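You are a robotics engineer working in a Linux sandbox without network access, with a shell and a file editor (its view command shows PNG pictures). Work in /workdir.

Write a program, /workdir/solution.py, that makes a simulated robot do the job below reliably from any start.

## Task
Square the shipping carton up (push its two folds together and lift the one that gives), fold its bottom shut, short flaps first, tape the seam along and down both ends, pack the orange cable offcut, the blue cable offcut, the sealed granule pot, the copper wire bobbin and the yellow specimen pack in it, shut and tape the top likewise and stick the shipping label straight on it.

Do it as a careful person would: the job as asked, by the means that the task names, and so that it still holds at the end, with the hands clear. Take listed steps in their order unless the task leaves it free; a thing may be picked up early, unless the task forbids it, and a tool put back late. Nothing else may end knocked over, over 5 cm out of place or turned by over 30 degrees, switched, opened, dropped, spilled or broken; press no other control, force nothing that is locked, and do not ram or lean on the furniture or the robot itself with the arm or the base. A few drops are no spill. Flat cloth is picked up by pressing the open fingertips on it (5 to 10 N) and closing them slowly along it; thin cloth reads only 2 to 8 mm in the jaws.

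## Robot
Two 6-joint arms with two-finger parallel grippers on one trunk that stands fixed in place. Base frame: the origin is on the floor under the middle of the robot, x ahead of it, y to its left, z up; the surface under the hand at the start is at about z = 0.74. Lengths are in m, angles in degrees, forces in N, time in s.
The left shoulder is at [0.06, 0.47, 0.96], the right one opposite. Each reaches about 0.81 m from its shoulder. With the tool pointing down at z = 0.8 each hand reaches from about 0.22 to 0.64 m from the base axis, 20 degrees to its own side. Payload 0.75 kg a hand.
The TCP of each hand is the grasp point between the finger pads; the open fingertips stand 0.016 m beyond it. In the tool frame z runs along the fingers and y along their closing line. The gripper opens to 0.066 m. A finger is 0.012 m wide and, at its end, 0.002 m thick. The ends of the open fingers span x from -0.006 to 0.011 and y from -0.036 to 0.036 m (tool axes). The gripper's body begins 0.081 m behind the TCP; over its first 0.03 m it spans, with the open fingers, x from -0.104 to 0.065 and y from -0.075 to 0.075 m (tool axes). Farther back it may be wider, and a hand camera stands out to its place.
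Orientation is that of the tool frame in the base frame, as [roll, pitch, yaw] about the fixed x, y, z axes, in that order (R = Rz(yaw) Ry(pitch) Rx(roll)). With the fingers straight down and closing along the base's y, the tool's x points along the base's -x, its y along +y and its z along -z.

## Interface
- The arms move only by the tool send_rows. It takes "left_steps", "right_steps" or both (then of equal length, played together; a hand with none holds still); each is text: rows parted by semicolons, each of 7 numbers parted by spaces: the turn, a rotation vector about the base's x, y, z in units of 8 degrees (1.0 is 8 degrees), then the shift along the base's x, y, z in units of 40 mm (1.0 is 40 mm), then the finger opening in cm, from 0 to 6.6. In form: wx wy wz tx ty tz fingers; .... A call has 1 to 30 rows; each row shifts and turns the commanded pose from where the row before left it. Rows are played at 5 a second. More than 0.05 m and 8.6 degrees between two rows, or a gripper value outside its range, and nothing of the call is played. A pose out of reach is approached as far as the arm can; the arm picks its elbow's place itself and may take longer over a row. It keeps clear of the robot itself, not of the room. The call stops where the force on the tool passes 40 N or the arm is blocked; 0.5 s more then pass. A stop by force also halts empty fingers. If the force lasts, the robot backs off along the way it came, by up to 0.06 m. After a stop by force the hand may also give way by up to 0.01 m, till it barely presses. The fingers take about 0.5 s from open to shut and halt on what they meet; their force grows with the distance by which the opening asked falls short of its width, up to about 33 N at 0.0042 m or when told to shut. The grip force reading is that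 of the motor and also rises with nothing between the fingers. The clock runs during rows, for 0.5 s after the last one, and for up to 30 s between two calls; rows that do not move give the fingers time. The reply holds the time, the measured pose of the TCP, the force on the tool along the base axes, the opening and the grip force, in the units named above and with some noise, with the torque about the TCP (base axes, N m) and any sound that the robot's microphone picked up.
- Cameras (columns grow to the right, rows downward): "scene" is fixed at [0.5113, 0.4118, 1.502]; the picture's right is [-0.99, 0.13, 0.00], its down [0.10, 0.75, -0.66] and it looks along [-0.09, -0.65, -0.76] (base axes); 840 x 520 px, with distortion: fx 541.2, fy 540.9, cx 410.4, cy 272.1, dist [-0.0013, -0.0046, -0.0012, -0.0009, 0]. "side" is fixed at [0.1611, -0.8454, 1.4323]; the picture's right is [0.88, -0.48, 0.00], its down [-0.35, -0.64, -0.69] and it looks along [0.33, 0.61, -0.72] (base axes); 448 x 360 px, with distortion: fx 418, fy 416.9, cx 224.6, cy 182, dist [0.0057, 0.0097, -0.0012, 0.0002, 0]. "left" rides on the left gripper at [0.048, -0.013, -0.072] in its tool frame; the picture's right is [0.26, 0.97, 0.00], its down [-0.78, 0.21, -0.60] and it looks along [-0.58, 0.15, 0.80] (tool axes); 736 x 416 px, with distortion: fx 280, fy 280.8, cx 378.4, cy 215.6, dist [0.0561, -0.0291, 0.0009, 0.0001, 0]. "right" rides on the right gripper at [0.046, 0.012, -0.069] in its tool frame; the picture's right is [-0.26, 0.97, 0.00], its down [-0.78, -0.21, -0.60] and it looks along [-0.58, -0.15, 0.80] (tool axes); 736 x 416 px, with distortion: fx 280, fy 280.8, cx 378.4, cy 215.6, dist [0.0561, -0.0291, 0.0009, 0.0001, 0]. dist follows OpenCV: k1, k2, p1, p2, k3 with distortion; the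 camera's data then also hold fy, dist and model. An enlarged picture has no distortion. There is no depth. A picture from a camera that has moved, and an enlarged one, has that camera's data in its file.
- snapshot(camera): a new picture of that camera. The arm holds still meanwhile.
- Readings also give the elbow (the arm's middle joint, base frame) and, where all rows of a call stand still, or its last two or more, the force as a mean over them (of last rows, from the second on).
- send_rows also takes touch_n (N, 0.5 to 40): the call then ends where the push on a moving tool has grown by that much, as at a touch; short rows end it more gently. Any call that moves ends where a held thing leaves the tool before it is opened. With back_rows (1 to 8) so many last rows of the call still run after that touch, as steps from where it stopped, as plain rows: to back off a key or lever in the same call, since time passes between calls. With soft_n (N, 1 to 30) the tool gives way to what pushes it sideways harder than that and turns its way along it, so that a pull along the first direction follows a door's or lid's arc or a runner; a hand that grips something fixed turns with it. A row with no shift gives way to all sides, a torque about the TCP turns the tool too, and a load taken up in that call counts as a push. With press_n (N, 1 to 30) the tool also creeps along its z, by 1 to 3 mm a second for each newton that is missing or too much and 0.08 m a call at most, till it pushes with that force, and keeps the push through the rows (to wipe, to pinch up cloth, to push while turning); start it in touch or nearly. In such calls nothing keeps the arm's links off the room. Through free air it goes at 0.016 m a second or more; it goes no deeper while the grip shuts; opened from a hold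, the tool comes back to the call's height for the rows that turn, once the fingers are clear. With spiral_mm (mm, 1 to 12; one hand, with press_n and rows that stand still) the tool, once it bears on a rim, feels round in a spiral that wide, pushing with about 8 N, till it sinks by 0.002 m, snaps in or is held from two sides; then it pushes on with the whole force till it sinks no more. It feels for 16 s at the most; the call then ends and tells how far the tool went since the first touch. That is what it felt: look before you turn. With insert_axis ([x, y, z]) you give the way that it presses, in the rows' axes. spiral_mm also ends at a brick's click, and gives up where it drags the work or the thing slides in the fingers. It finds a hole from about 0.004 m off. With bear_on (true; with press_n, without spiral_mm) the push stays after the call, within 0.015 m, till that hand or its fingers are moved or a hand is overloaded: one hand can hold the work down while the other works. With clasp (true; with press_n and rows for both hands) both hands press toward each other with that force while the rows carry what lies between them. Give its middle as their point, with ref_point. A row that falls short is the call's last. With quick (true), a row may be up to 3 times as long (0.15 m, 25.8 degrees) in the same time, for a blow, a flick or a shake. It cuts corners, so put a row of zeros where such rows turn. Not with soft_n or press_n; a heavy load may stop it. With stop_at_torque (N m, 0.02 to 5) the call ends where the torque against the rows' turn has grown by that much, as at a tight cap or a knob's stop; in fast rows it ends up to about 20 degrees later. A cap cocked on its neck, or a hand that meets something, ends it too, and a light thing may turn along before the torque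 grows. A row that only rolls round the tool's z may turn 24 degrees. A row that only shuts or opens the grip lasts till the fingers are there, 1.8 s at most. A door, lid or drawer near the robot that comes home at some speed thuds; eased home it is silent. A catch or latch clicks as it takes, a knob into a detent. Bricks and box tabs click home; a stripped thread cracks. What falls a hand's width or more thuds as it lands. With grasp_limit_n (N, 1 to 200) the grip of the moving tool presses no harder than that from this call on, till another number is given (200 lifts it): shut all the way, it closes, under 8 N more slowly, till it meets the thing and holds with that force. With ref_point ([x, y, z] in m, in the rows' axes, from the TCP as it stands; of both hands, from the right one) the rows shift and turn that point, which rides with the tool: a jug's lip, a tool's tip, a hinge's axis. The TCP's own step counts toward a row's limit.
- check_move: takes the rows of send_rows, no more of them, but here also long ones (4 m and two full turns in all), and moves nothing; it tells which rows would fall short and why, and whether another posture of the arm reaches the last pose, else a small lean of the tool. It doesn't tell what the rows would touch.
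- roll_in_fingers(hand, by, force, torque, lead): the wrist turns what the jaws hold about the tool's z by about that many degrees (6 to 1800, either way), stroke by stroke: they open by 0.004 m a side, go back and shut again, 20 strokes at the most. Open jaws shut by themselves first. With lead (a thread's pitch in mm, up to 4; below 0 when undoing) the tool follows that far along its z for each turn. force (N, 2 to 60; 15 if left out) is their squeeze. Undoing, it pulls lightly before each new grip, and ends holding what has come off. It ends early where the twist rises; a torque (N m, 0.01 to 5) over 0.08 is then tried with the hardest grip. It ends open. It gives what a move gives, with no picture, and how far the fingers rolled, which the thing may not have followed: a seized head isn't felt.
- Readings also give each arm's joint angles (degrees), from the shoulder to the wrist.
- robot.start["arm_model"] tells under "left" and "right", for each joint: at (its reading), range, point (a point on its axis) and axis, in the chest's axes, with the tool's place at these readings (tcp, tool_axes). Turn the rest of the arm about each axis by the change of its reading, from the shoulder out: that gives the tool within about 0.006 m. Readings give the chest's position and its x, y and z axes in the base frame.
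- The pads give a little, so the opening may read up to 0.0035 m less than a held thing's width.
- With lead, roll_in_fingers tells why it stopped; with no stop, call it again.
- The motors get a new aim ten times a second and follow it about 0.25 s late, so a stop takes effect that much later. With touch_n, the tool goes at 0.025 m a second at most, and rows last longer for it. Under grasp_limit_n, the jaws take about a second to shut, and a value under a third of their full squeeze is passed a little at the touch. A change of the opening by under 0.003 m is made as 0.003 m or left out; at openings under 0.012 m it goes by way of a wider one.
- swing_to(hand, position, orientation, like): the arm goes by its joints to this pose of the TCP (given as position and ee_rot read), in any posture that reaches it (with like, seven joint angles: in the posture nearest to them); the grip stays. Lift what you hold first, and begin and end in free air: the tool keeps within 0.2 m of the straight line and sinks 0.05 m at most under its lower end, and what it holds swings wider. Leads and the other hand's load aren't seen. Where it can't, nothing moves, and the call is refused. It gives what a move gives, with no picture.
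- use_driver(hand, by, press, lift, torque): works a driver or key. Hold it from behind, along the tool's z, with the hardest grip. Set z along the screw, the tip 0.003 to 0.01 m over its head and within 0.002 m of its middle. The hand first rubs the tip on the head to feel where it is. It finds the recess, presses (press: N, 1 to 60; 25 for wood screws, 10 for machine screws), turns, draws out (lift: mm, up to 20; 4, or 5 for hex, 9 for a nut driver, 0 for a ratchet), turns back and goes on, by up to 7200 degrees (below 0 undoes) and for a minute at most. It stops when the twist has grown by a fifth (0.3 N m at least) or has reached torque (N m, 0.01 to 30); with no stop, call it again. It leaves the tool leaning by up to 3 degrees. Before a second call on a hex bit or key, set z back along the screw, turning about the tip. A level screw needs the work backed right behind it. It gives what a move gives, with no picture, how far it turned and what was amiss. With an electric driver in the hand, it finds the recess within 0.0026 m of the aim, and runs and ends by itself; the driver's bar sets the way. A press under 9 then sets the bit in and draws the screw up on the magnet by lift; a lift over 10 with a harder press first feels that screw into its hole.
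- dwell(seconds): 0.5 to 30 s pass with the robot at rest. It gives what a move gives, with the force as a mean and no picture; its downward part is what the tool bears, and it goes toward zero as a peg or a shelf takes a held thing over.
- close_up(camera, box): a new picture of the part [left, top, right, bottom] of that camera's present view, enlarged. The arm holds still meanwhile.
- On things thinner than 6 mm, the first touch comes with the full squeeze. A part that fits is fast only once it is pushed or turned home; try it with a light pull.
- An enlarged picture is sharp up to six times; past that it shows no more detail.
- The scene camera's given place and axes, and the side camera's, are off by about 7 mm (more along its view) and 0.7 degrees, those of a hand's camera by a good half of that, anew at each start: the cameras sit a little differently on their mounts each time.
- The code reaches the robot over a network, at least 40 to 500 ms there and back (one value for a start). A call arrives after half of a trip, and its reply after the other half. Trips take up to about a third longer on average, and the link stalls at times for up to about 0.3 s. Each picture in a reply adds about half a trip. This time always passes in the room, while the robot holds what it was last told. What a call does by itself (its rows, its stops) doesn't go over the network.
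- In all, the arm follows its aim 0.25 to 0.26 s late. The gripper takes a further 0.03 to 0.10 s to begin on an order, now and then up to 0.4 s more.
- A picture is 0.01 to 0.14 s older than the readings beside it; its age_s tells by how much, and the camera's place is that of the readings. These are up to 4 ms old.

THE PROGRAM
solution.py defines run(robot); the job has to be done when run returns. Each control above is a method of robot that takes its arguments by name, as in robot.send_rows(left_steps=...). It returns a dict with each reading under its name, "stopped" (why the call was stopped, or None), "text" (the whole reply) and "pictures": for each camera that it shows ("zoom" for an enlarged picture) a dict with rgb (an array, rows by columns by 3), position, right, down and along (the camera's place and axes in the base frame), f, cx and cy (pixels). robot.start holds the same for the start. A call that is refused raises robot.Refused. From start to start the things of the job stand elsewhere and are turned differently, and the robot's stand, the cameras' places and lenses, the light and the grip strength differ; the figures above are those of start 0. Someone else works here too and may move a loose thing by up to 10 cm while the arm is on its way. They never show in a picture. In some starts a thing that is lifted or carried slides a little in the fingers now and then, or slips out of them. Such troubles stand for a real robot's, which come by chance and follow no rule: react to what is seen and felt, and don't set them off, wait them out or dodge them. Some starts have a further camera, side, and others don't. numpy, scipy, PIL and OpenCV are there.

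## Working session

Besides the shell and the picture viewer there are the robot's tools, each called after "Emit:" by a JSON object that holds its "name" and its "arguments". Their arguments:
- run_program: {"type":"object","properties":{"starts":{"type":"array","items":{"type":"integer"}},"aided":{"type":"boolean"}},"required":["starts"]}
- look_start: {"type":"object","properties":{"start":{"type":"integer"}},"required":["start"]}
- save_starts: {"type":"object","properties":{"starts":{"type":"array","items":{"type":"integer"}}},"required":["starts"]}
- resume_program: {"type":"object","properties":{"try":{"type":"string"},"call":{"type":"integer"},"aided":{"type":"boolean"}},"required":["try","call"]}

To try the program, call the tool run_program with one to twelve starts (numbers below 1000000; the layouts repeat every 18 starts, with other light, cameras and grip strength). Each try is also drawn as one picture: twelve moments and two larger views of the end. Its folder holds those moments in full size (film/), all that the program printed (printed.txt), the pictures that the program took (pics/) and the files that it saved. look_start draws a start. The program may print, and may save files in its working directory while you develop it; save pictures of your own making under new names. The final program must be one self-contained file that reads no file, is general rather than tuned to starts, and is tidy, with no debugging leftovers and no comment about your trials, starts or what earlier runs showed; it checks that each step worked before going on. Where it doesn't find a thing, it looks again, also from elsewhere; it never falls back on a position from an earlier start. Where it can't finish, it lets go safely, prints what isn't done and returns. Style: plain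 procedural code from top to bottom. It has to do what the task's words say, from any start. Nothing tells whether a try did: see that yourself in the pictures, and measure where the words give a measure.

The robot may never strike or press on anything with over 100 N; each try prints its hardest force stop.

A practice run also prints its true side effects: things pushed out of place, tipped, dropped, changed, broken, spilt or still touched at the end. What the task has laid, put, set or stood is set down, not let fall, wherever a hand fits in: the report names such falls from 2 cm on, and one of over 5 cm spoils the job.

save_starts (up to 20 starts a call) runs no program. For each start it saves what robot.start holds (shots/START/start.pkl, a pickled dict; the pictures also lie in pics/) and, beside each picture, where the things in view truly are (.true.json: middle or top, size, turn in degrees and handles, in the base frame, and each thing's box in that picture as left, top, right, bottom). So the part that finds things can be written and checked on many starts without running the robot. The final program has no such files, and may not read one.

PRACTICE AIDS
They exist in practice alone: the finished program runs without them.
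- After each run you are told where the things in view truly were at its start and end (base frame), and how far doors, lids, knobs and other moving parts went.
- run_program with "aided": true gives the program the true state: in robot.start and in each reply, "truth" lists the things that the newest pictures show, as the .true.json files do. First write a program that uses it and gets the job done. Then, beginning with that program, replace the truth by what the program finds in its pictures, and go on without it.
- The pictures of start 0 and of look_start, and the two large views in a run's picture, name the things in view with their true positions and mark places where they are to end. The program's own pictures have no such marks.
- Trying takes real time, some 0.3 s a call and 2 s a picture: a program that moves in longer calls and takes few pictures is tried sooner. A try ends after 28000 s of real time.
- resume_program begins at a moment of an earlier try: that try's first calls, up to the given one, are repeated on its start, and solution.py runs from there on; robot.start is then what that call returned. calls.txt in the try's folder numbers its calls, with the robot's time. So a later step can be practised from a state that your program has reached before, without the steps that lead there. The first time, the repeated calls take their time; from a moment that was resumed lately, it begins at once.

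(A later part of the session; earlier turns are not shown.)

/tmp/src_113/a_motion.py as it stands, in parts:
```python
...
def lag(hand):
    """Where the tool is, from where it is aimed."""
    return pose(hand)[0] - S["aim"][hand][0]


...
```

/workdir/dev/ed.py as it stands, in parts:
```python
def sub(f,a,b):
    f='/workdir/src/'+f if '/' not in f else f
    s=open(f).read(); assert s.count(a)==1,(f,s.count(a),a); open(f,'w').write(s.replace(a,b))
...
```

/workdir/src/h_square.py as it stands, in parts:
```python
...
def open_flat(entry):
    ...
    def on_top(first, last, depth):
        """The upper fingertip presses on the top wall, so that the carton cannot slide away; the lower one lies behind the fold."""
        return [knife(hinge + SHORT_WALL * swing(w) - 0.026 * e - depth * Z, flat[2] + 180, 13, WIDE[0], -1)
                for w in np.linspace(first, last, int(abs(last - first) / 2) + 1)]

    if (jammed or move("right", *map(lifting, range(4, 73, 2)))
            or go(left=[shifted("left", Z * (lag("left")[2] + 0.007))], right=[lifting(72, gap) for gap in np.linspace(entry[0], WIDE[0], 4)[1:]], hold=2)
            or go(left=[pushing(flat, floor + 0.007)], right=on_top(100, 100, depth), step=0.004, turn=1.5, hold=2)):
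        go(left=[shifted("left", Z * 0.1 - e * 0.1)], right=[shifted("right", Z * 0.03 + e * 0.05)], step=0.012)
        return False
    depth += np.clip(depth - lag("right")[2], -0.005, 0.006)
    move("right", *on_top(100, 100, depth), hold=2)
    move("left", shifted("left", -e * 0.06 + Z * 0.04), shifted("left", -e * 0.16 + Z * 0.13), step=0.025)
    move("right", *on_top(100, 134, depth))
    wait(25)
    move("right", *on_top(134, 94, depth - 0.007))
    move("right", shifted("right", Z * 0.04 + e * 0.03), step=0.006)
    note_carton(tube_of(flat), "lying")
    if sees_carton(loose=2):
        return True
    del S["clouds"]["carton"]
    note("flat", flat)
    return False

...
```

```bash
cd /workdir && python - <<'E'
exec(open('dev/ed.py').read())
sub('h_square.py','depth += np.clip(depth - lag("right")[2], -0.005, 0.006)','depth += np.clip(depth + 0.003 - lag("right")[2], 0, 0.008)')
sub('h_square.py','on_top(134, 94, depth - 0.007)','on_top(134, 94, depth - 0.01)')
E
cat src/b_vision.py src/c_things.py
```

```text
# ---------------------------------------------------------------- pictures

# hue from, hue to, strength from, strength to, least brightness; all against the grey of the table
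COLOURS = {"card": (42, 95, 0.14, 0.55, 0.25), "yellow": (76, 100, 0.42, 9, 0.2), "tape": (48, 75, 0.5, 9, 0.2),
           "orange": (20, 48, 0.36, 9, 0.3), "copper": (25, 55, 0.4, 9, 0.1), "red": (-12, 17, 0.25, 9, 0.2),
           "blue": (200, 260, 0.25, 9, 0.15)}
DARK = 0.36
MARGIN = 8
PLATFORM_FRONT, PLATFORM_TOP = 0.17, 0.833


def view_of(camera, picture):
    """A picture without its distortion, with the camera's data and, for a hand's camera, that hand's reading."""
    K = A([[picture["f"], 0, picture["cx"]], [0, picture.get("fy", picture["f"]), picture["cy"]], [0, 0, 1]])
    size = picture["rgb"].shape[1::-1]
    maps = cv2.initUndistortRectifyMap(K, A(picture.get("dist", np.zeros(5)), float), None, K, size, cv2.CV_32FC1)
    rgb = cv2.remap(np.ascontiguousarray(picture["rgb"], np.float32), *maps, cv2.INTER_LINEAR, borderMode=cv2.BORDER_REPLICATE)
    view = dict(camera=camera, K=K, size=A(size), given=(A(picture["position"]), A([picture[k] for k in ("right", "down", "along")]).T),
                read=reading(camera) if camera in HANDS else None)
    rgb = cv2.GaussianBlur(rgb, (0, 0), 0.7)
    if camera not in S["grey"]:
        S["grey"][camera] = table_grey(view, rgb)
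    view["rgb"] = rgb / S["grey"][camera]
    red, green, blue = np.log(view["rgb"] + 0.04).transpose(2, 0, 1)
    burnt = (rgb[..., :2].min(2) > 246) & (green > blue)  # where red and green are overexposed, only a trace of a warm colour is left
    red, blue = np.where(burnt, (green + 0.03, blue - np.clip(0.3 - green + blue, 0, 1.2 * (green - blue))), (red, blue))
    view.update(hue=np.degrees(np.arctan2(green - blue, red - green)), strength=np.hypot(red - green, green - blue),
                bright=view["rgb"].max(2), white=np.minimum(green, blue) / 0.3, dull=-np.minimum(green, blue) / 0.3)
    view["open"] = camera in HANDS and opening(camera) > OPEN - 0.004
    return view


def table_grey(view, rgb):
    spots = np.mgrid[0.25:0.62:0.004, -0.7:0.3:0.004, TABLE:TABLE + 1].reshape(3, -1).T
    colours = sample(rgb, project(view, spots)[None])[0]
    steps = np.abs(np.diff(np.log(colours + 5), axis=1))
    return np.median(colours[(steps.max(1) < 0.17) & (colours[:, 1] > 65)], 0).astype(np.float32)


def look(camera):
    return view_of(camera, S["robot"].snapshot(camera=camera)["pictures"][camera])


def placed(view, error=None):
    """The true place and axes of the camera that took a picture."""
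    if not view["read"]:
        return view["given"]
    error = S["error"][view["camera"]] if error is None else error
    if view.get("known", (None,))[0] != error.tobytes():
        (p, R), (place, axes) = view["read"], view["given"]
        q, Q = bent(view["camera"], p, R, error[:6], error[6:9])
        view["known"] = error.tobytes(), (q + Q @ R.T @ (place - p + axes @ error[9:12]), Q @ R.T @ axes @ turned(error[12:]))
    return view["known"][1]


def project(view, points, error=None):
    place, axes = placed(view, error)
    d = (A(points) - place) @ axes
    return d[..., :2] / np.maximum(d[..., 2:], 0.01) * np.diag(view["K"])[:2] + view["K"][:2, 2]


def on_level(view, pixels, z):
    """Where the rays through these pixels meet the height z."""
    place, axes = placed(view)
    flat = (A(pixels, float) - view["K"][:2, 2]) / np.diag(view["K"])[:2]
    rays = flat @ axes[:, :2].T + axes[:, 2]
    return place + rays * (z - place[2]) / np.minimum(rays[..., 2:], -0.02)


def sample(image, pixels):
    return cv2.remap(image, np.float32(np.clip(pixels, -9, 9999)), None, cv2.INTER_LINEAR, borderValue=0)


def in_frame(view, pixels):
    return ((pixels > MARGIN) & (pixels < view["size"] - MARGIN)).all(-1)


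def in_sight(view, pixels):
    """Which of these pixels lie in the picture and are not hidden by the hand's own fingers or the robot's platform."""
    fingers = S["fingers"][view["camera"]] if view["open"] and view["camera"] in S["fingers"] else np.float32(view["bright"] < DARK)
    return in_frame(view, pixels) & (sample(fingers, pixels) < 0.5) & (on_level(view, pixels, PLATFORM_TOP)[..., 0] > PLATFORM_FRONT + 0.008)


def ramp(value, at, width):
    return np.clip((value - at) / width + 0.5, 0, 1)


def likeness(view, colour):
    """How much each pixel looks like a colour, from 0 to 1."""
    if colour not in view:
        first, last, weak, strong, dim = COLOURS[colour]
        off = np.abs(wrap(view["hue"] - (first + last) / 2))
        view[colour] = np.float32(ramp(-off, (first - last) / 2, 8) * ramp(view["strength"], weak, 0.6 * weak)
                                  * ramp(-view["strength"], -strong, 0.15) * ramp(view["bright"], dim, 0.1))
    return view[colour]


# ---------------------------------------------------------------- fitting shapes to outlines

def outline(view, corners, sizes, clear):
    """Points on the outline of a union of convex parts, each as two corners, a share between them and an outward normal."""
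    ends = np.cumsum([0, *sizes])
    hulls = [a + cv2.convexHull(np.float32(corners[a:b]), returnPoints=False)[:, 0] for a, b in zip(ends, ends[1:])]
    cover = np.zeros(view["size"][::-1], np.float32)
    for hull in hulls:
        cv2.fillConvexPoly(cover, np.int32(np.round(corners[hull] * 16)), 1, shift=4)
    i, j = np.concatenate(hulls), np.concatenate([np.roll(hull, -1) for hull in hulls])
    length = np.linalg.norm(corners[j] - corners[i], axis=1)
    count = np.clip(np.round(length / 6), 1, 400).astype(int) * (length > 1)
    i, j, t = np.repeat(i, count), np.repeat(j, count), np.concatenate([(np.arange(n) + 0.5) / max(n, 1) for n in count])[:, None]
    points, normals = corners[i] * (1 - t) + corners[j] * t, (corners[j] - corners[i]) @ [[0, -1], [1, 0]] / np.repeat(length, count)[:, None]
    beyond = sample(cover, points[None] + normals[None] * np.linspace(2, clear, 4)[:, None, None]) if len(i) else np.zeros((1, 0))
    keep = in_frame(view, points) & (beyond.max(0) < 0.5)
    return i[keep], j[keep], t[keep], points[keep], normals[keep]


def match(view, corners, sizes, colour, width):
    """Seek the edge of a colour across the outline, up to width pixels off. Dark pixels may be fingers and tell nothing."""
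    i, j, t, points, normals = outline(view, corners, sizes, max(2.5, width / 2))
    steps = np.arange(-width - 2, width + 2.01, 0.5)
    pixels = points[:, None] + normals[:, None] * steps[:, None]
    if not len(i):
        return i, j, t, points, normals, 0
    like, lit = sample(likeness(view, colour), pixels), in_sight(view, pixels)
    if colour in COLOURS:
        lit &= (sample(view["bright"], pixels) > DARK) | (like > 0.5)
    drop = (like[:, :-8] - like[:, 8:]) * lit[:, 8:] * lit[:, :-8]
    offsets = steps[4:-4]
    best = np.argmax(np.minimum(drop, 1 + drop / 10) * (1 - 0.35 * (offsets / width) ** 2), 1)
    peak = drop[np.arange(len(i)), best]
    weights = np.maximum(drop - 0.4 * peak[:, None], 0) * (np.abs(np.arange(len(offsets)) - best[:, None]) <= 6)
    found = peak > 0.5
    edges = points + normals * (weights @ offsets / (weights.sum(1) + 1e-9))[:, None]
    seen = found | (lit[:, len(steps) // 2 - 5] & lit[:, len(steps) // 2 + 5])
    return i[found], j[found], t[found], edges[found], normals[found], seen.sum()


def fit(views, shape, guess, spread, widths=(20, 12, 6, 3), errors=None, more=None):
    """Fit the parameters of a shape, a list of (colour, convex parts), to its outlines in the views.

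    Gives the parameters, how far each may still be off, and for each view how many outline points agree and how many were seen."""
    guess, spread = A(guess, float), A(spread, float)
    x = guess.copy()

    def drawn(x):
        bodies = [(colour, np.concatenate(parts), [len(part) for part in parts]) for colour, parts in shape(x)]
        return [(view, project(view, points, errors and errors(x)[view["camera"]]), sizes, colour)
                for view in views for colour, points, sizes in bodies]

    def misses(x):
        return [((c[i] * (1 - t) + c[j] * t - edges) * normals).sum(1) for (_, c, _, _), (i, j, t, edges, normals, _) in zip(drawn(x), matches)]

    def misfit(x):
        return np.concatenate([*misses(x), more(x) if more else []])

    for width in widths:
        matches = [match(*body, width) for body in drawn(x)]
        r = misfit(x)
        J = np.stack([(misfit(x + step) - r) / 0.01 for step in np.diag(spread) * 0.01], 1)
        move_by, held = np.zeros(len(x)), len(r) - (len(more(x)) if more else 0)
        for scale in np.geomspace(width / 2, max(1, width / 6), 6):
            weights = np.r_[0.1 / (1 + ((r + J @ move_by)[:held] / scale) ** 2) ** 2 / max(1, width / 4), np.ones(len(r) - held)]
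            H = J.T @ (J * weights[:, None]) + np.eye(len(x))
            move_by = -np.linalg.solve(H, J.T @ (weights * r) + (x - guess) / spread)
        x = x + move_by * spread
    agree = A([((np.abs(miss) < 2).sum(), m[5]) for miss, m in zip(misses(x), matches)]).reshape(len(views), -1, 2).sum(1)
    return x, np.sqrt(np.diag(np.linalg.inv(H))) * spread, agree


def frame(x, y, az, z=TABLE):
    """A function that takes points from a thing's own axes to the base frame."""
    R = rot(Z, az)
    return lambda points: A(points, float) @ R.T + [x, y, z]


def block(x, y, z):
    return A([(a, b, c) for a in x for b in y for c in z], float)


def drum(radius, z, centre=(0, 0), corners=16):
    return A([(centre[0] + radius * cos(a), centre[1] + radius * sin(a), h) for a in np.arange(corners) * 360 / corners for h in z])


# ---------------------------------------------------------------- calibration

ERROR_SPREAD = A([0.5, 0.5, 0.5, 2, 2, 2, 0.004, 0.004, 0.004, 0.002, 0.002, 0.006, 0.35, 0.35, 0.35])
FINGER_CORNERS = A([[0.0075, -0.033, 0.017], [0.0075, 0.033, 0.017]])


def flat_shape(x):
    place = frame(*x[:3])
    panels = ((-0.2025, -0.0375, 0.1325, 0.0075, 0.0135), (-0.0325, 0.2025, 0.1365, 0.0135, 0.0135), (0.0375, 0.2025, 0.132, 0.003, 0.008),
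              (-0.2025, 0.0325, 0.1345, 0.002, 0.002), (-0.2055, 0.2055, 0.049, 0.005, 0.012))
    return [("card", [place([(a, -t, za), (a, t, za), (b, t, zb), (b, -t, zb)]) for a, b, t, za, zb in panels])]


def finger_corners(views):
    """Where the corners of the open fingertips lie in a hand's pictures; they are what stays dark in all of them."""
    bright, (p, R) = np.max([view["bright"] for view in views], 0), views[0]["read"]
    found = []
    for corner in FINGER_CORNERS:
        at, beyond = project(views[0], p + A([corner, corner + A([1, -20 * corner[1], 1]) / 1000]) @ R.T, np.zeros(15))
        left, top = np.int32(at) - 50
        patch = bright[top:top + 100, left:left + 100]
        _, labels, stats, _ = cv2.connectedComponentsWithStats(np.uint8(patch < np.percentile(patch, [5, 70]).mean()))
        pixels = np.argwhere(labels == 1 + np.argmax(stats[1:, 4]))[:, ::-1] + [left, top]
        found.append(pixels[np.argmax(pixels @ (beyond - at))])
    return A(found)


def finger_mask(views):
    """The pixels that a hand's open fingers hide."""
    dark = np.uint8(np.sort([view["bright"] for view in views], 0)[-2] < 0.5)
    return np.float32(cv2.dilate(cv2.morphologyEx(dark, cv2.MORPH_OPEN, np.ones((3, 3))), np.ones((9, 9))))


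def calibrate(views, flat):
    """Find the errors of both arms and cameras, and the flat carton's pose, from pictures of it."""
    first = {h: next(view for view in views if view["camera"] == h) for h in HANDS}
    corners = {h: finger_corners([view for view in views if view["camera"] == h]) for h in HANDS}

    def errors(x):
        return {"left": x[3:18], "right": x[18:]}

    def corner_misses(x):
        on_hand = {h: np.r_[np.zeros(9), errors(x)[h][9:]] for h in HANDS}
        return np.ravel([project(first[h], first[h]["read"][0] + FINGER_CORNERS @ first[h]["read"][1].T, on_hand[h]) - corners[h] for h in HANDS]) / 2

    x, sd, agree = fit(views, flat_shape, np.r_[flat, np.zeros(30)], np.r_[0.05, 0.05, 10, ERROR_SPREAD, ERROR_SPREAD],
                      (45, 35, 25, 18, 12, 8, 5, 3), errors, corner_misses)
    return x[:3], errors(x), agree


# ---------------------------------------------------------------- finding things

ORANGE, BLUE, POT, BOBBIN, PACK = "orange cable offcut", "blue cable offcut", "sealed granule pot", "copper wire bobbin", "yellow specimen pack"
# colour, length, width, height
ITEMS = {ORANGE: ("orange", 0.15, 0.028, 0.028), BLUE: ("blue", 0.15, 0.024, 0.024), POT: ("red", 0.044, 0.044, 0.04),
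         BOBBIN: ("copper", 0.048, 0.048, 0.036), PACK: ("yellow", 0.084, 0.042, 0.028)}
TAGS = {BOBBIN: (0.0305, 0.0127), PACK: (0.07, 0.027)}  # the white tags on their tops
LABEL = (0.114, 0.076, TABLE + 0.075)
FEEDER = block((-0.026, 0.084), (-0.059, 0.059), (0, 0.075))
# the tape gun's own axes: from the middle of its handle, x toward the nose, y toward the roll, z along the roll's axis
GUN = "tape gun"
GUN_HEIGHT = TABLE + 0.029
HANDLE = block((-0.058, 0.07), (-0.0105, 0.0105), (-0.013, 0.013))
HUB = drum(0.0365, (0.027,), (0.13, 0.0265))
ROLL = drum(0.0535, (-0.025, 0.025), (0.13, 0.0265))
NOSE = block((0.17, 0.25), (-0.05, 0.02), (-0.029, 0.029))
ROLLER, ROLLER_RADIUS = A([0.234, -0.0335, 0]), 0.012
BAND = np.concatenate([drum(ROLLER_RADIUS, (-0.025, 0.025), ROLLER[:2]), block((0.183,), (0.03,), (-0.025, 0.025))])  # the tape from the roll to the roller


def plan_grid(x, y, z, cell):
    return np.mgrid[x[0]:x[1]:cell, y[0]:y[1]:cell, z:z + 1][..., 0].transpose(1, 2, 0)


def spread_out(views, grid, image):
    """The median over the views of an image of each, laid on the points of a grid; NaN where none sees it."""
    layers = []
    for view in views:
        pixels, (place, axes) = project(view, grid), placed(view)
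        seen = in_sight(view, pixels) & ((grid - place) @ axes[:, 2] > 0.04) & (place[2] - grid[..., 2] > 0.4 * np.linalg.norm(grid - place, axis=2))
        layers.append(np.ma.masked_array(sample(np.float32(image(view)), pixels), ~seen))
    return np.float32(np.ma.median(np.ma.stack(layers), 0).filled(np.nan))


def votes_for(views, colour, grid, holes=1):
    """For each point of a grid: 1 where the views show the colour, -1 where they show another, 0 where none can tell.

    Holes of up to so many cells, such as a glare or a tag, are filled."""
    votes = np.nan_to_num(2 * spread_out(views, grid, lambda view: likeness(view, colour)) - 1)
    return cv2.morphologyEx(votes, cv2.MORPH_CLOSE, np.ones((holes, holes)))


def best_place(votes, grid, pattern, azimuths):
    """Where a pattern of weighted rectangles (x from, x to, y from, y to, weight; later ones cover earlier ones) gathers most votes."""
    cell, best = grid[1, 0, 0] - grid[0, 0, 0], (-9,)
    half = int(np.abs(A(pattern)[:, :4]).max() * 1.42 / cell) + 1
    offsets = np.mgrid[-half:half + 1, -half:half + 1].transpose(1, 2, 0) * cell
    for az in azimuths:
        x, y = (offsets @ rot(Z, az)[:2, :2]).transpose(2, 0, 1)
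        owner = np.max([(k + 1) * ((x >= a) & (x <= b) & (y >= c) & (y <= d)) for k, (a, b, c, d, _) in enumerate(pattern)], 0)
        kernel = (np.r_[0, A(pattern)[:, 4]] / np.maximum(1, np.bincount(owner.ravel(), minlength=len(pattern) + 1)))[owner]
        scores = cv2.filter2D(votes, -1, np.float32(kernel), borderType=cv2.BORDER_CONSTANT)
        at = np.unravel_index(np.argmax(scores), scores.shape)
        best = max(best, (scores[at], *grid[at][:2], az))
    return A(best[1:]), best[0]


def patch(length, width, rim):
    return [(-length / 2 - rim, length / 2 + rim, -width / 2 - rim, width / 2 + rim, -0.3), (-length / 2, length / 2, -width / 2, width / 2, 0.7)]


def refine(views, shape, rough, least=12, share=0.5):
    """Fit a shape's place on the table from a rough one; None unless most of its outline agrees."""
    x, _, agree = fit(views, shape, rough, (0.015, 0.015, 10), (14, 8, 5, 3))
    return x if agree[:, 0].sum() >= max(least, share * agree[:, 1].sum()) else None


def find_flat(views):
    grid = plan_grid((0.1, 0.68), (-0.7, 0.2), TABLE + 0.008, 0.006)
    rough, score = best_place(votes_for(views, "card", grid), grid, patch(0.41, 0.27, 0.03), range(-135, -44, 3))
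    return rough if score > 0.3 else None


def item_corners(name):
    _, length, width, height = ITEMS[name]
    if "cable" in name:
        return drum(width / 2, (-length / 2, length / 2))[:, ::-1] + Z * height / 2
    return drum(width / 2, (0, height)) if length == width else block((-length / 2, length / 2), (-width / 2, width / 2), (0, height))


def item_shape(name):
    colour, _, _, height = ITEMS[name]
    parts = [(colour, drum(0.022, (0.03, 0.04)) if name == POT else item_corners(name))] * (name != BOBBIN)
    if name in TAGS:
        parts.append(("white", block(*A(TAGS[name])[:, None] * [-0.5, 0.5], (height,))))
    return lambda x: [(colour, [frame(*x)(corners)]) for colour, corners in parts]


def find_item(views, name, x_range, y_range):
    """An item's x, y and azimuth, or None."""
    colour, length, width, height = ITEMS[name]
    grid = plan_grid(x_range, y_range, TABLE + height * (0.5 if "cable" in name else 1), 0.003)
    if name in TAGS:
        votes, (length, width) = tag_votes(views, name, grid), TAGS[name]
    else:
        votes = votes_for(views, colour, grid, 9 if name == POT else 1)
    if "label" in S["at"]:
        votes[(np.abs((grid - at_height(S["at"]["label"], 0)) @ rot(Z, S["at"]["label"][2]) - X * 0.015)[..., :2] < (0.075, 0.062)).all(2)] = -1
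    for _ in range(10):
        rough, score = best_place(votes, grid, patch(length, width, 0.012), range(-90, 90, 180 if name == POT else 6))
        place = refine(views, item_shape(name), rough, least=8, share=0.7 if name == BOBBIN else 0.55) if score > 0.15 else None
        if place is not None:
            return place
        votes[np.linalg.norm(grid[..., :2] - rough[:2], axis=2) < 0.025] = -1
    return None


def tag_votes(views, name, grid):
    """Votes for white, where the item's own colour lies near and no other item's right beside it."""
    votes = np.nan_to_num(np.clip(spread_out(views, grid, lambda view: 2 * above_table(view) - 1), -1, 1), nan=-0.5)
    own = np.max([votes_for([view], ITEMS[name][0], grid) for view in views], 0)
    other = np.max([votes_for(views, colour, grid) for colour in {"red", "yellow", "card"} - {ITEMS[name][0], name == PACK and "card"}], 0)
    return np.where((cv2.dilate(own, np.ones((25, 25))) > 0.3) & (cv2.dilate(other, np.ones((7, 7))) < 0.3), votes, np.float32(-1))


def above_table(view):
    """How much whiter than the table each pixel is."""
    return view["white"] - np.median(view["white"][(view["bright"] > 0.55) & (view["strength"] < 0.08)])


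def label_shape(x):
    length, width, height = LABEL
    return [("white", [frame(*x, height)(block((-length / 2, length / 2), (-width / 2, width / 2), (0,)))]),
            ("dull", [frame(*x)(FEEDER)])]


def find_label(views):
    """The middle of the label on its feeder, and the azimuth from its free end to its far end."""
    grid = plan_grid((0.3, 0.75), (-0.25, 0.35), LABEL[2], 0.003)
    votes = np.nan_to_num(np.clip(spread_out(views, grid, lambda view: view["white"] + 0.5), -1, 1))
    rough, score = best_place(votes, grid, [(-0.024, 0.082, -0.057, 0.057, -0.5), (-0.055, 0.057, -0.038, 0.038, 0.5)], range(-45, 46, 3))
    return refine(views, label_shape, rough) if score > 0.3 else None


def gun_shape(x):
    place = frame(*x, GUN_HEIGHT)
    return [("red", [place(HANDLE)]), ("red", [place(HUB)])]


def find_gun(views):
    grid = plan_grid((0.15, 0.8), (-0.9, -0.2), TABLE + 0.048, 0.004)
    pattern = [(-0.07, 0.08, -0.03, 0.03, -0.2), (-0.058, 0.07, -0.011, 0.011, 0.4), (0.1, 0.16, -0.004, 0.056, 0.4)]
    rough, score = best_place(votes_for(views, "red", grid, 7), grid, pattern, range(-60, 61, 3))
    return refine(views, gun_shape, rough) if score > 0.3 else None


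def filled(corners, cell=0.012):
    """Points all over an upright convex thing, from its corners."""
    hull = np.float32(corners[cv2.convexHull(np.float32(corners[:, :2]), returnPoints=False)[:, 0], :2])
    low, high = corners.min(0), corners.max(0)
    rim = np.concatenate([np.linspace(a, b, int(np.linalg.norm(b - a) / cell) + 1, endpoint=False) for a, b in zip(hull, np.roll(hull, -1, 0))])
    inner = [p for p in plan_grid((low[0], high[0]), (low[1], high[1]), 0, cell).reshape(-1, 3)[:, :2] if cv2.pointPolygonTest(hull, tuple(p), False) > 0]
    sides = [np.c_[rim, np.full(len(rim), z)] for z in np.linspace(high[2], low[2], int((high[2] - low[2]) / cell) + 1, endpoint=False)]
    return np.concatenate([*sides, np.c_[np.reshape(inner, (-1, 2)), np.full(len(inner), high[2])]])


def find_table(views):
    """The x of the table's near edge and the y of its left edge."""
    grid = plan_grid((0.15, 0.72), (-0.8, 0.62), TABLE, 0.004)
    level = spread_out(views, grid, above_table)
    warm = spread_out(views, grid, lambda view: np.log((view["rgb"][..., 0] + 0.04) / (view["rgb"][..., 1] + 0.04)))
    bare = (np.abs(level) < 0.7) & (np.abs(warm - np.nanmedian(warm[40:90])) < 0.03)
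    rows, columns = bare[:, 25:260].mean(1), bare[40:].mean(0)
    near = grid[max(k for k in range(45) if k < 5 or rows[k - 3:k].max() < 0.15), 0, 0]
    return near, grid[0, min(k for k in range(250, len(columns)) if k > len(columns) - 4 or columns[k:k + 3].max() < 0.15), 1]


def leaflet_sheet(half_width, cell):
    """Points on the leaning leaflet, from the middle of its foot."""
    return plan_grid((0.008, 0.305), (-half_width, half_width), 0, cell) @ rot(Y, 60)


def find_leaflet(views):
    """The leaflet's foot (x, y, azimuth), from the plane on which the views agree about its print; None if it does not stand near."""
    prints = [np.float32(np.clip(cv2.GaussianBlur(view["white"], (0, 0), 3) - cv2.GaussianBlur(view["white"], (0, 0), 9), -0.4, 0.4)) for view in views]
    sheet, best = leaflet_sheet(0.36, 0.006), (1, None)
    for x, az in product(np.arange(0.45, 0.68, 0.007), range(-16, 17, 4)):
        grid = frame(x, -0.3, az)(sheet)
        layers = A([sample(image, pixels) * in_sight(view, pixels) for view, image in zip(views, prints) for pixels in [project(view, grid)]])
        agreed = np.convolve((layers.sum(0) ** 2 - (layers ** 2).sum(0)).sum(0), np.ones(60), "same") / (layers ** 2).sum()
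        best = max(best, (agreed.max(), np.r_[grid[0, agreed.argmax(), :2] - 0.004 * X[:2], az]), key=lambda tried: tried[0])
    return best[1]
```

```bash
cd /workdir && cat src/d_room.py src/e_survey.py src/f_items.py
```

```text
# ---------------------------------------------------------------- room to move

# the boxes that hold the gripper's rail, its cameras and the wrist, in the tool frame
BODY = A([[(-0.028, -0.075, -0.125), (0.028, 0.075, -0.07)], [(-0.104, -0.035, -0.14), (0.065, 0.035, -0.078)],
          [(-0.05, -0.05, -0.26), (0.05, 0.05, -0.12)]])
BODY_CORNERS = np.concatenate([block(*box.T) for box in BODY])
PLATFORM = block((0.14, PLATFORM_FRONT), (-0.6, 0.6), (TABLE, PLATFORM_TOP))
REST = {"left": (A([0.27, 0.3, 1.08]), tool(0), OPEN), "right": (A([0.27, -0.55, 1.08]), tool(0), OPEN)}


def obstacles(*without):
    """Points on all known things but the named ones."""
    return np.concatenate([cloud for name, cloud in S["clouds"].items() if name not in without])


def apart(points, cloud):
    return cKDTree(cloud).query(points)[0].min()


def room(p, R, gap, cloud):
    """How far the hand at this pose is from a cloud of points, and its body from the table."""
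    q = (cloud[np.abs(cloud - p + 0.1 * R[:, 2]).max(1) < 0.22] - p) @ R
    back = np.clip((TIP - q[:, 2]) / 0.075, 0, 1)
    fingers = np.max([np.abs(q[:, 0] - 0.002) - 0.009 - 0.006 * back, np.abs(q[:, 1]) - gap / 2 - 0.003 - 0.033 * back, np.abs(q[:, 2] + 0.03) - 0.046], 0)
    body = np.maximum(BODY[:, :1] - q, q - BODY[:, 1:]).max(2)
    return min(fingers.min(initial=0.1), body.min(initial=0.1), p[2] + (BODY_CORNERS @ R[2]).min() - TABLE)


def margin(poses, cloud):
    """The least leeway and room of some (hand, waypoint) pairs."""
    return min(min(leeway(h, p, R), room(p, R, gap, cloud) + 0.005) for h, (p, R, gap) in poses)


def raised(hand, p, R, z):
    """The point above p at height z, drawn toward the shoulder until the arm reaches it."""
    p = at_height(p, max(z, p[2]))
    for _ in range(12):
        p = p + at_height(SHOULDER[hand] - p, 0) * 0.03 * (joints_for(hand, p, R)[1] > STRETCH - 0.012)
    return p, R


def route(hand, p, R, gap=None):
    """Waypoints to a pose that keep the hand and its load clear of all known things, with no more of a detour than need be."""
    ends, cloud, load = [S["aim"][hand], (A(p), R)], obstacles(), S["load"].get(hand)
    tree = load is not None and cKDTree(cloud)

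    def clear(q, Q):
        return min(room(q, Q, S["gap"][hand] if gap is None else gap, cloud), tree.query(q + load @ Q.T)[0].min() if tree else 1)

    def lack(q, Q, _):
        """How much room and leeway a waypoint lacks. Near its ends a way may pass as closely as they lie."""
        wanted = min(0.025, *(close + 0.15 * np.linalg.norm(np.r_[q - e, turn_between(Q, E) / 500]) for (e, E), close in zip(ends, at_ends)))
        return max(0, wanted - clear(q, Q)), max(0, least_leeway - leeway(hand, q, Q))

    at_ends, least_leeway = [clear(*end) - 0.003 for end in ends], min(0.006, *(leeway(hand, *end) - 0.003 for end in ends))
    low, high = sorted(e[2] for e, _ in ends)
    levels, best = [low + rise for rise in (0.06, 0.12, 0.2) if low + rise < high] + [high + rise for rise in (0, 0.04, 0.08, 0.13, 0.19, 0.26)], (9, None)
    for level, back in [(None, 0), *product(levels, (0, 0.07))]:
        backed = [(e - back * E[:, 2] * reaches(hand, e - back * E[:, 2], E), E) for e, E in ends]
        stops = ends if level is None else [ends[0], backed[0], *(raised(hand, *end, level) for end in backed), backed[1], ends[1]]
        way = [point for a, b in zip(stops, stops[1:]) if a[1] is not b[1] or b is ends[1] or np.any(a[0] != b[0]) for point in arc(hand, a, *b, gap)]
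        worst = np.max([lack(*point) for point in way], 0).sum()
        if worst == 0:
            return way
        best = min(best, (worst + len(way) / 5000, way), key=lambda tried: tried[0])
    return best[1]


def travel(left=None, right=None):
    """Take one hand or both through free air to a waypoint, if need be by way of their rest. Gives None, or why they did not get there."""
    goals = {h: point for h, point in zip(HANDS, (left, right)) if point}
    for by_rest in (False, False, True):
        if by_rest:
            go(**{h: route(h, *REST[h][:2]) for h in goals})
        why = go(**{h: route(h, *point) for h, point in goals.items()})
        if not why or "out of reach" not in why:
            break
    if not why:
        for h in goals:
            rebase(h)
    return why


def vantage(hand, points, az=None, slope=55):
    """A free waypoint from which the hand's camera has these points in sight, looking about toward az and down by slope."""
    points = points[::len(points) // 60 + 1]
    target, eye, cloud, ways = (points.min(0) + points.max(0)) / 2, S["eye"][hand], obstacles(), []
    az = azimuth(target - SHOULDER[hand]) if az is None else az
    for turn, steeper, aside in product(range(-45, 46, 15), (-20, -10, 0, 10, 20), (2, 10, 18)):
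        R, sight = tool(az + turn, 54 - slope - steeper + aside), heading(az + turn) * cos(slope + steeper) - Z * sin(slope + steeper)
        for distance in (0.22, 0.28, 0.34, 0.4, 0.46, 0.52, 0.58):
            view = dict(eye, given=(target - distance * sight, R @ eye["given"][1]))
            pixels = project(view, points)[None]
            worth = 2 * in_frame(view, pixels).mean() + in_sight(view, pixels).mean() - abs(turn) / 300 - abs(steeper) / 200 - 0.6 * distance
            ways.append((worth, view["given"][0] - R @ eye["given"][0], R))
    for _, p, R in sorted(ways, key=lambda way: -way[0]):
        if p[0] > 0.2 and p[2] > 0.86 and reaches(hand, p, R) and room(p, R, OPEN, cloud) > 0.03:
            return p, R, OPEN
    return REST[hand]


def around(place, size):
    """Points on the table around a place."""
    return plan_grid(place[0] + A([-size, size]), place[1] + A([-size, size]), TABLE + 0.02, size / 3).reshape(-1, 3)


def look_from(hand, p, R, gap=OPEN):
    travel(**{hand: (A(p), R, gap)})
    return look(hand)


# ---------------------------------------------------------------- the survey

LOOKOUTS = {
    "right": [((0.25, -0.33, 1.12), (0, 0, 0)), ((0.4, -0.25, 1), (-60, 40, 180)), ((0.3, -0.15, 1), (75, 40, 90)),
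              ((0.4, -0.2, 1), (150, 30, -90)), ((0.3, -0.45, 1), (60, 50, 180)), ((0.36, -0.6, 1.1), (0, 0, 0))],
    "left": [((0.4, 0.24, 1.08), (0, 0, 0)), ((0.4, 0.05, 1), (-120, 20, -90)), ((0.4, 0.2, 1), (-135, 50, 0)),
             ((0.35, 0.1, 1), (-30, 50, 180)), ((0.25, 0.05, 1.1), (15, 20, 180)), ((0.25, 0.15, 1.1), (0, 0, 0))]}
FLAT = block((-0.2055, 0.2055), (-0.1365, 0.1365), (0, 0.013))


def note(name, place):
    """Keep a thing's place, and the points that it fills."""
    if name == GUN:
        parts = [part + Z * (GUN_HEIGHT - TABLE) for part in (HANDLE, ROLL, NOSE)]
    else:
        parts = [item_corners(name)] if name in ITEMS else [FLAT] if name == "flat" else [FEEDER, block((-0.057, -0.026), (-0.04, 0.04), (0.07, 0.075))]
    S["at"][name] = A(place)
    S["clouds"][name] = np.concatenate([filled(frame(*place)(part)) for part in parts])


def seek(name, views, near=None):
    """Find a thing in these views, within 0.14 m of a place if one is given, and note where it is."""
    if name in ITEMS:
        ranges = [(v - 0.2, v + 0.2) for v in near[:2]] if near is not None else ((S["edge"] - 0.05, 0.74), (-0.45, S["side"] + 0.05))
        place = find_item(views, name, *ranges)
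    else:
        place = {GUN: find_gun, "label": find_label}[name](views)
    if place is not None:
        note(name, place)
    return place is not None


def search(name):
    """Look for a thing from one place after another until it is found."""
    spots = [("right", (0.4, -0.6)), ("right", (0.5, -0.45)), ("right", (0.45, -0.75)), ("right", (0.42, -0.3))] if name == GUN else [
        ("left", (0.42, 0.12)), ("left", (0.42, 0.35)), ("left", (0.58, 0.05)), ("left", (0.58, 0.28)), ("right", (0.42, -0.1)), ("right", (0.42, -0.4))]
    for slope, (hand, spot) in product((65, 50, 78), spots):
        travel(**{h: REST[h] for h in HANDS if h != hand})
        if seek(name, [look_from(hand, *vantage(hand, around(spot, 0.15), slope=slope))]):
            return
    raise Failed("the %s was not found" % name)


def survey():
    """Calibrate both arms on the flat carton, and find all things."""
    S["clouds"]["platform"] = filled(PLATFORM, 0.02)
    for lift in (0, 0.02, 0.04):
        views = []
        travel(**REST)
        for hand, lookouts in LOOKOUTS.items():
            views += [look_from(hand, p + Z * lift, tool(*angles)) for p, angles in lookouts]
            travel(**{hand: REST[hand]})
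        rough = find_flat(views)
        if rough is not None:
            flat, errors, agree = calibrate(views, rough)
            if all(sum(good > max(30, 0.75 * seen) for good, seen in half) >= 3 for half in np.split(agree, 2)):
                break
    else:
        raise Failed("the flat carton was not found")
    S["error"] = errors
    by_hand = {h: [view for view in views if view["camera"] == h] for h in HANDS}
    for h in HANDS:
        rebase(h)
        view = by_hand[h][0]
        (p, R), (place, axes) = view["read"], view["given"]
        S["eye"][h] = dict(camera=h, K=view["K"], size=view["size"], open=True, read=None, given=((place - p) @ R, R.T @ axes))
        S["fingers"][h] = finger_mask(by_hand[h])
    note("flat", flat)
    (S["edge"], S["side"]), leaflet = find_table(views), find_leaflet(views)
    if leaflet is not None:
        S["at"]["leaflet"], S["clouds"]["leaflet"] = leaflet, frame(*leaflet)(leaflet_sheet(0.235, 0.012)).reshape(-1, 3)
    for name in [name for name in (GUN, "label", *ITEMS) if not seek(name, by_hand["right"][::5] if name == GUN else by_hand["left"])]:
        search(name)


# ---------------------------------------------------------------- moving the items

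TIPS_ABOVE_FOOT = {ORANGE: 0.003, BLUE: 0.003, POT: 0.018, BOBBIN: 0.012, PACK: 0.009}
ANY_TILT = range(-40, 41, 10)


def item_gap(name):
    return min(OPEN, ITEMS[name][2] + 0.016)


def hold_on(name, place, R):
    """The TCP pose that holds an item at its place with this orientation."""
    tips = TIPS_ABOVE_FOOT[name] + item_gap(name) / 2 * abs(R[2, 1]) + 0.008 * abs(R[2, 0])
    middle = at_height(place, TABLE + max(tips + 0.008, ITEMS[name][3] / 2))
    return tip_at(middle + R[:, 2] * (TABLE + tips - middle[2]) / R[2, 2], R)[:2]


def usable(hand, name, p, R, cloud):
    return reaches(hand, p, R) and reaches(hand, p - 0.07 * R[:, 2], R) and room(p, R, item_gap(name), cloud) > 0.005


def holds(hand, name, place, cloud, tilts=ANY_TILT):
    """The orientations in which a hand can take an item at a place, the most upright first."""
    _, length, width, _ = ITEMS[name]
    out = azimuth(at_height(place, 0) - SHOULDER[hand])
    azimuths = out + np.arange(0, 360, 20) if length == width else (place[2], place[2] + 180)
    leans = (0, -10, 10, -20, 20) if "cable" in name else (0, -8, 8) if name == PACK else (0,)
    ways = sorted(product(azimuths, tilts, leans), key=lambda w: abs(w[1]) + 1.5 * abs(w[2]) + abs(wrap(w[0] - out)) / 20)
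    for az, tilt, lean in ways:
        R = rot(heading(az), lean) @ tool(az, tilt)
        if usable(hand, name, *hold_on(name, place, R), cloud):
            yield R


def plan_move(hand, name, spots):
    """An orientation to take an item in, and the first of the spots (x, y, azimuth) where it can be set down from that hold."""
    place, cloud = S["at"][name], obstacles(name)
    for R in islice(holds(hand, name, place, cloud), 30):
        for spot in spots():
            if usable(hand, name, *hold_on(name, spot, rot(Z, spot[2] - place[2]) @ R), cloud):
                return R, spot
    return None, None


def has(hand, name):
    return abs(opening(hand) - ITEMS[name][2] + 0.002) < 0.008


def let_go(hand, gap=OPEN, away=None):
    """Open the fingers and draw them back, or some other way."""
    S["load"].pop(hand, None)
    grip(hand, gap)
    move(hand, shifted(hand, -0.05 * S["aim"][hand][1][:, 2] + 0.02 * Z if away is None else away), step=0.02)


def take(hand, name, R):
    """Look at an item once more, grip it and lift it a little; true if it is in the fingers."""
    was = S["at"][name]
    eye = raised(hand, at_height(was, TABLE + 0.02) - 0.13 * R[:, 2] + 0.04 * R[:, 0], R, 0.89)
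    if not seek(name, [look_from(hand, *eye)], was):
        search(name)
    now = S["at"][name]
    now[2] = was[2] if name in (POT, BOBBIN) else was[2] + wrap(now[2] - was[2], 180)
    p, R = hold_on(name, now, rot(Z, now[2] - was[2]) @ R)
    above = p - 0.045 * R[:, 2]
    if np.linalg.norm((now - was) * [1, 1, 0.001]) > 0.012 or travel(**{hand: (above, R, item_gap(name))}):
        return False
    settle(**{hand: (above, R)})
    touch(hand, p - above, 12)
    if pose(hand)[0][2] < p[2] + 0.008:
        grip(hand, 0)
        p, R = pose(hand)
        if has(hand, name) and not move(hand, shifted(hand, Z * 0.03), step=0.012) and has(hand, name):
            S["load"][hand] = (S["clouds"].pop(name) - p) @ R
            S["held"] = (at_height(now, TABLE + ITEMS[name][3] / 2) - p) @ R
            return True
    let_go(hand, item_gap(name))
    return False


def holding_at(name, spot, R, floor):
    """The TCP position at which the held item stands on a spot."""
    return at_height(spot, floor + ITEMS[name][3] / 2) - R @ S["held"]


def set_down(hand, name, spot, R):
    """Carry the item that the hand holds to a spot on the table and set it down there; true if it got there."""
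    p = holding_at(name, spot, R, TABLE)
    if not travel(**{hand: (p + Z * 0.03, R)}) and has(hand, name):
        settle(**{hand: (p + Z * 0.03, R)})
        touch(hand, -Z * 0.033, 12)
    there = has(hand, name) and np.linalg.norm(pose(hand)[0] - p) < 0.018
    if has(hand, name) and not there:
        touch(hand, -Z * 0.25, 12)
    let_go(hand, item_gap(name))
    note(name, spot)
    return there


def move_item(hand, name, spots):
    """Move an item to one of the spots. False if this hand finds no way to."""
    for _ in range(7):
        R, spot = plan_move(hand, name, spots)
        if R is None:
            return False
        turn = spot[2] - S["at"][name][2]
        if take(hand, name, R):
            if set_down(hand, name, spot, rot(Z, turn) @ R):
                return True
            search(name)
    raise Failed("the %s could not be moved" % name)


def free_spots(name, wanted, y_range, also=lambda spot: True):
    """A function that lists the free places on the table for an item, nearest to the wanted one first."""
    def spots():
        tree, az = cKDTree(obstacles(name)[:, :2]), S["at"][name][2]
        grid = plan_grid((S["edge"] + 0.03, 0.6), y_range, 0, 0.02).reshape(-1, 3)[:, :2]
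        found, foot = 0, filled(item_corners(name) * [1, 1, 0], 0.02)
        for x, y in grid[np.argsort(np.linalg.norm(grid - wanted, axis=1))]:
            for turn in (0, 30, -30, 60, -60, 90, -90, 120, -120, 150, -150, 180):
                points = frame(x, y, az + turn)(foot)[:, :2]
                inside = (points.min(0) > (S["edge"] + 0.025, y_range[0])).all() and points[:, 1].max() < y_range[1]
                if inside and tree.query(points)[0].min() > 0.032 and also((x, y, az + turn)):
                    yield A([x, y, az + turn])
                    found += 1
            if found > 60:
                return
    return spots


def press_on(hand, name, gap, points):
    """The most upright orientation in which a hand's fingertips can press on a thing at all these points, or None."""
    cloud = obstacles(name)
    for tilt, turn in product(range(0, 56, 5), (0, -15, -30, 15)):
        R = tool(azimuth(points[0] - SHOULDER[hand]) + turn, tilt)
        if margin([(hand, tip_at(p, R, gap)) for p in points], cloud) > 0.01:
            return R
    return None


def give(hand, p):
    """How far a hand's command has to lie below a surface at p for each newton of push."""
    return 0.005 * np.linalg.norm((p - SHOULDER[hand])[:2]) ** 2


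def draw_near(hand, name):
    """Draw an item that a hand cannot grip toward its shoulder, under the fingertips."""
    top = at_height(S["at"][name], TABLE + ITEMS[name][3] + 0.004)
    ways = [0.07 * heading(azimuth(SHOULDER[hand] - top) + turn) for turn in (0, 20, -20, 40, -40, 70, -70)]
    way = max(ways, key=lambda d: min(0.02, *(apart(S["clouds"][name] + k * d, obstacles(name)) for k in (0.5, 1))))
    R = press_on(hand, name, 0.015, [top, top + way])
    if R is None or travel(**{hand: tip_at(top + Z * 0.025, R, 0.015)}):
        raise Failed("the %s is out of reach" % name)
    settle(**{hand: tip_at(top + Z * 0.025, R)})
    move(hand, *(tip_at(p - Z * 4 * give(hand, p), R) for p in (top, top + way)), step=0.006)
    move(hand, shifted(hand, Z * 0.06), step=0.02)
    note(name, S["at"][name] + way)


def hand_over(name, giver, taker, tilts=ANY_TILT):
    """Put an item where both hands reach it."""
    for _ in range(3):
        cloud = obstacles(name)
        spots = free_spots(name, (0.3, 0), (-0.1, 0.2), lambda spot: any(R is not None for R in holds(taker, name, spot, cloud, tilts)))
        if move_item(giver, name, spots):
            return travel(**{giver: REST[giver]})
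        draw_near(giver, name)
    raise Failed("the %s is out of reach" % name)


def on_table():
    return [name for name in ITEMS if name not in S["packed"]]


def check_items():
    """See whether the items still lie where they did."""
    views = [look_from("left", (0.27, y, 1.12), tool(0)) for y in (0.1, 0.24)]
    for name in [name for name in on_table() if not seek(name, views, S["at"][name])]:
        if not seek(name, [look_from("left", *vantage("left", around(S["at"][name], 0.1), slope=65))], S["at"][name]):
            search(name)


def clear_table(y_from):
    """Put the items that lie to the right of y_from, where the carton will be handled, farther left."""
    for _ in range(4):
        check_items()
        in_the_way = sorted((name for name in on_table() if (S["clouds"][name][:, :2] < (0.58, y_from)).all(1).any()), key=lambda name: -S["at"][name][1])
        if not in_the_way:
            return
        for name in in_the_way:
            if not move_item("left", name, free_spots(name, (0.38, 0.3), (y_from + 0.02, S["side"] - 0.03))):
                travel(left=REST["left"])
                hand_over(name, "right", "left")
    raise Failed("there is no room for the carton")
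```

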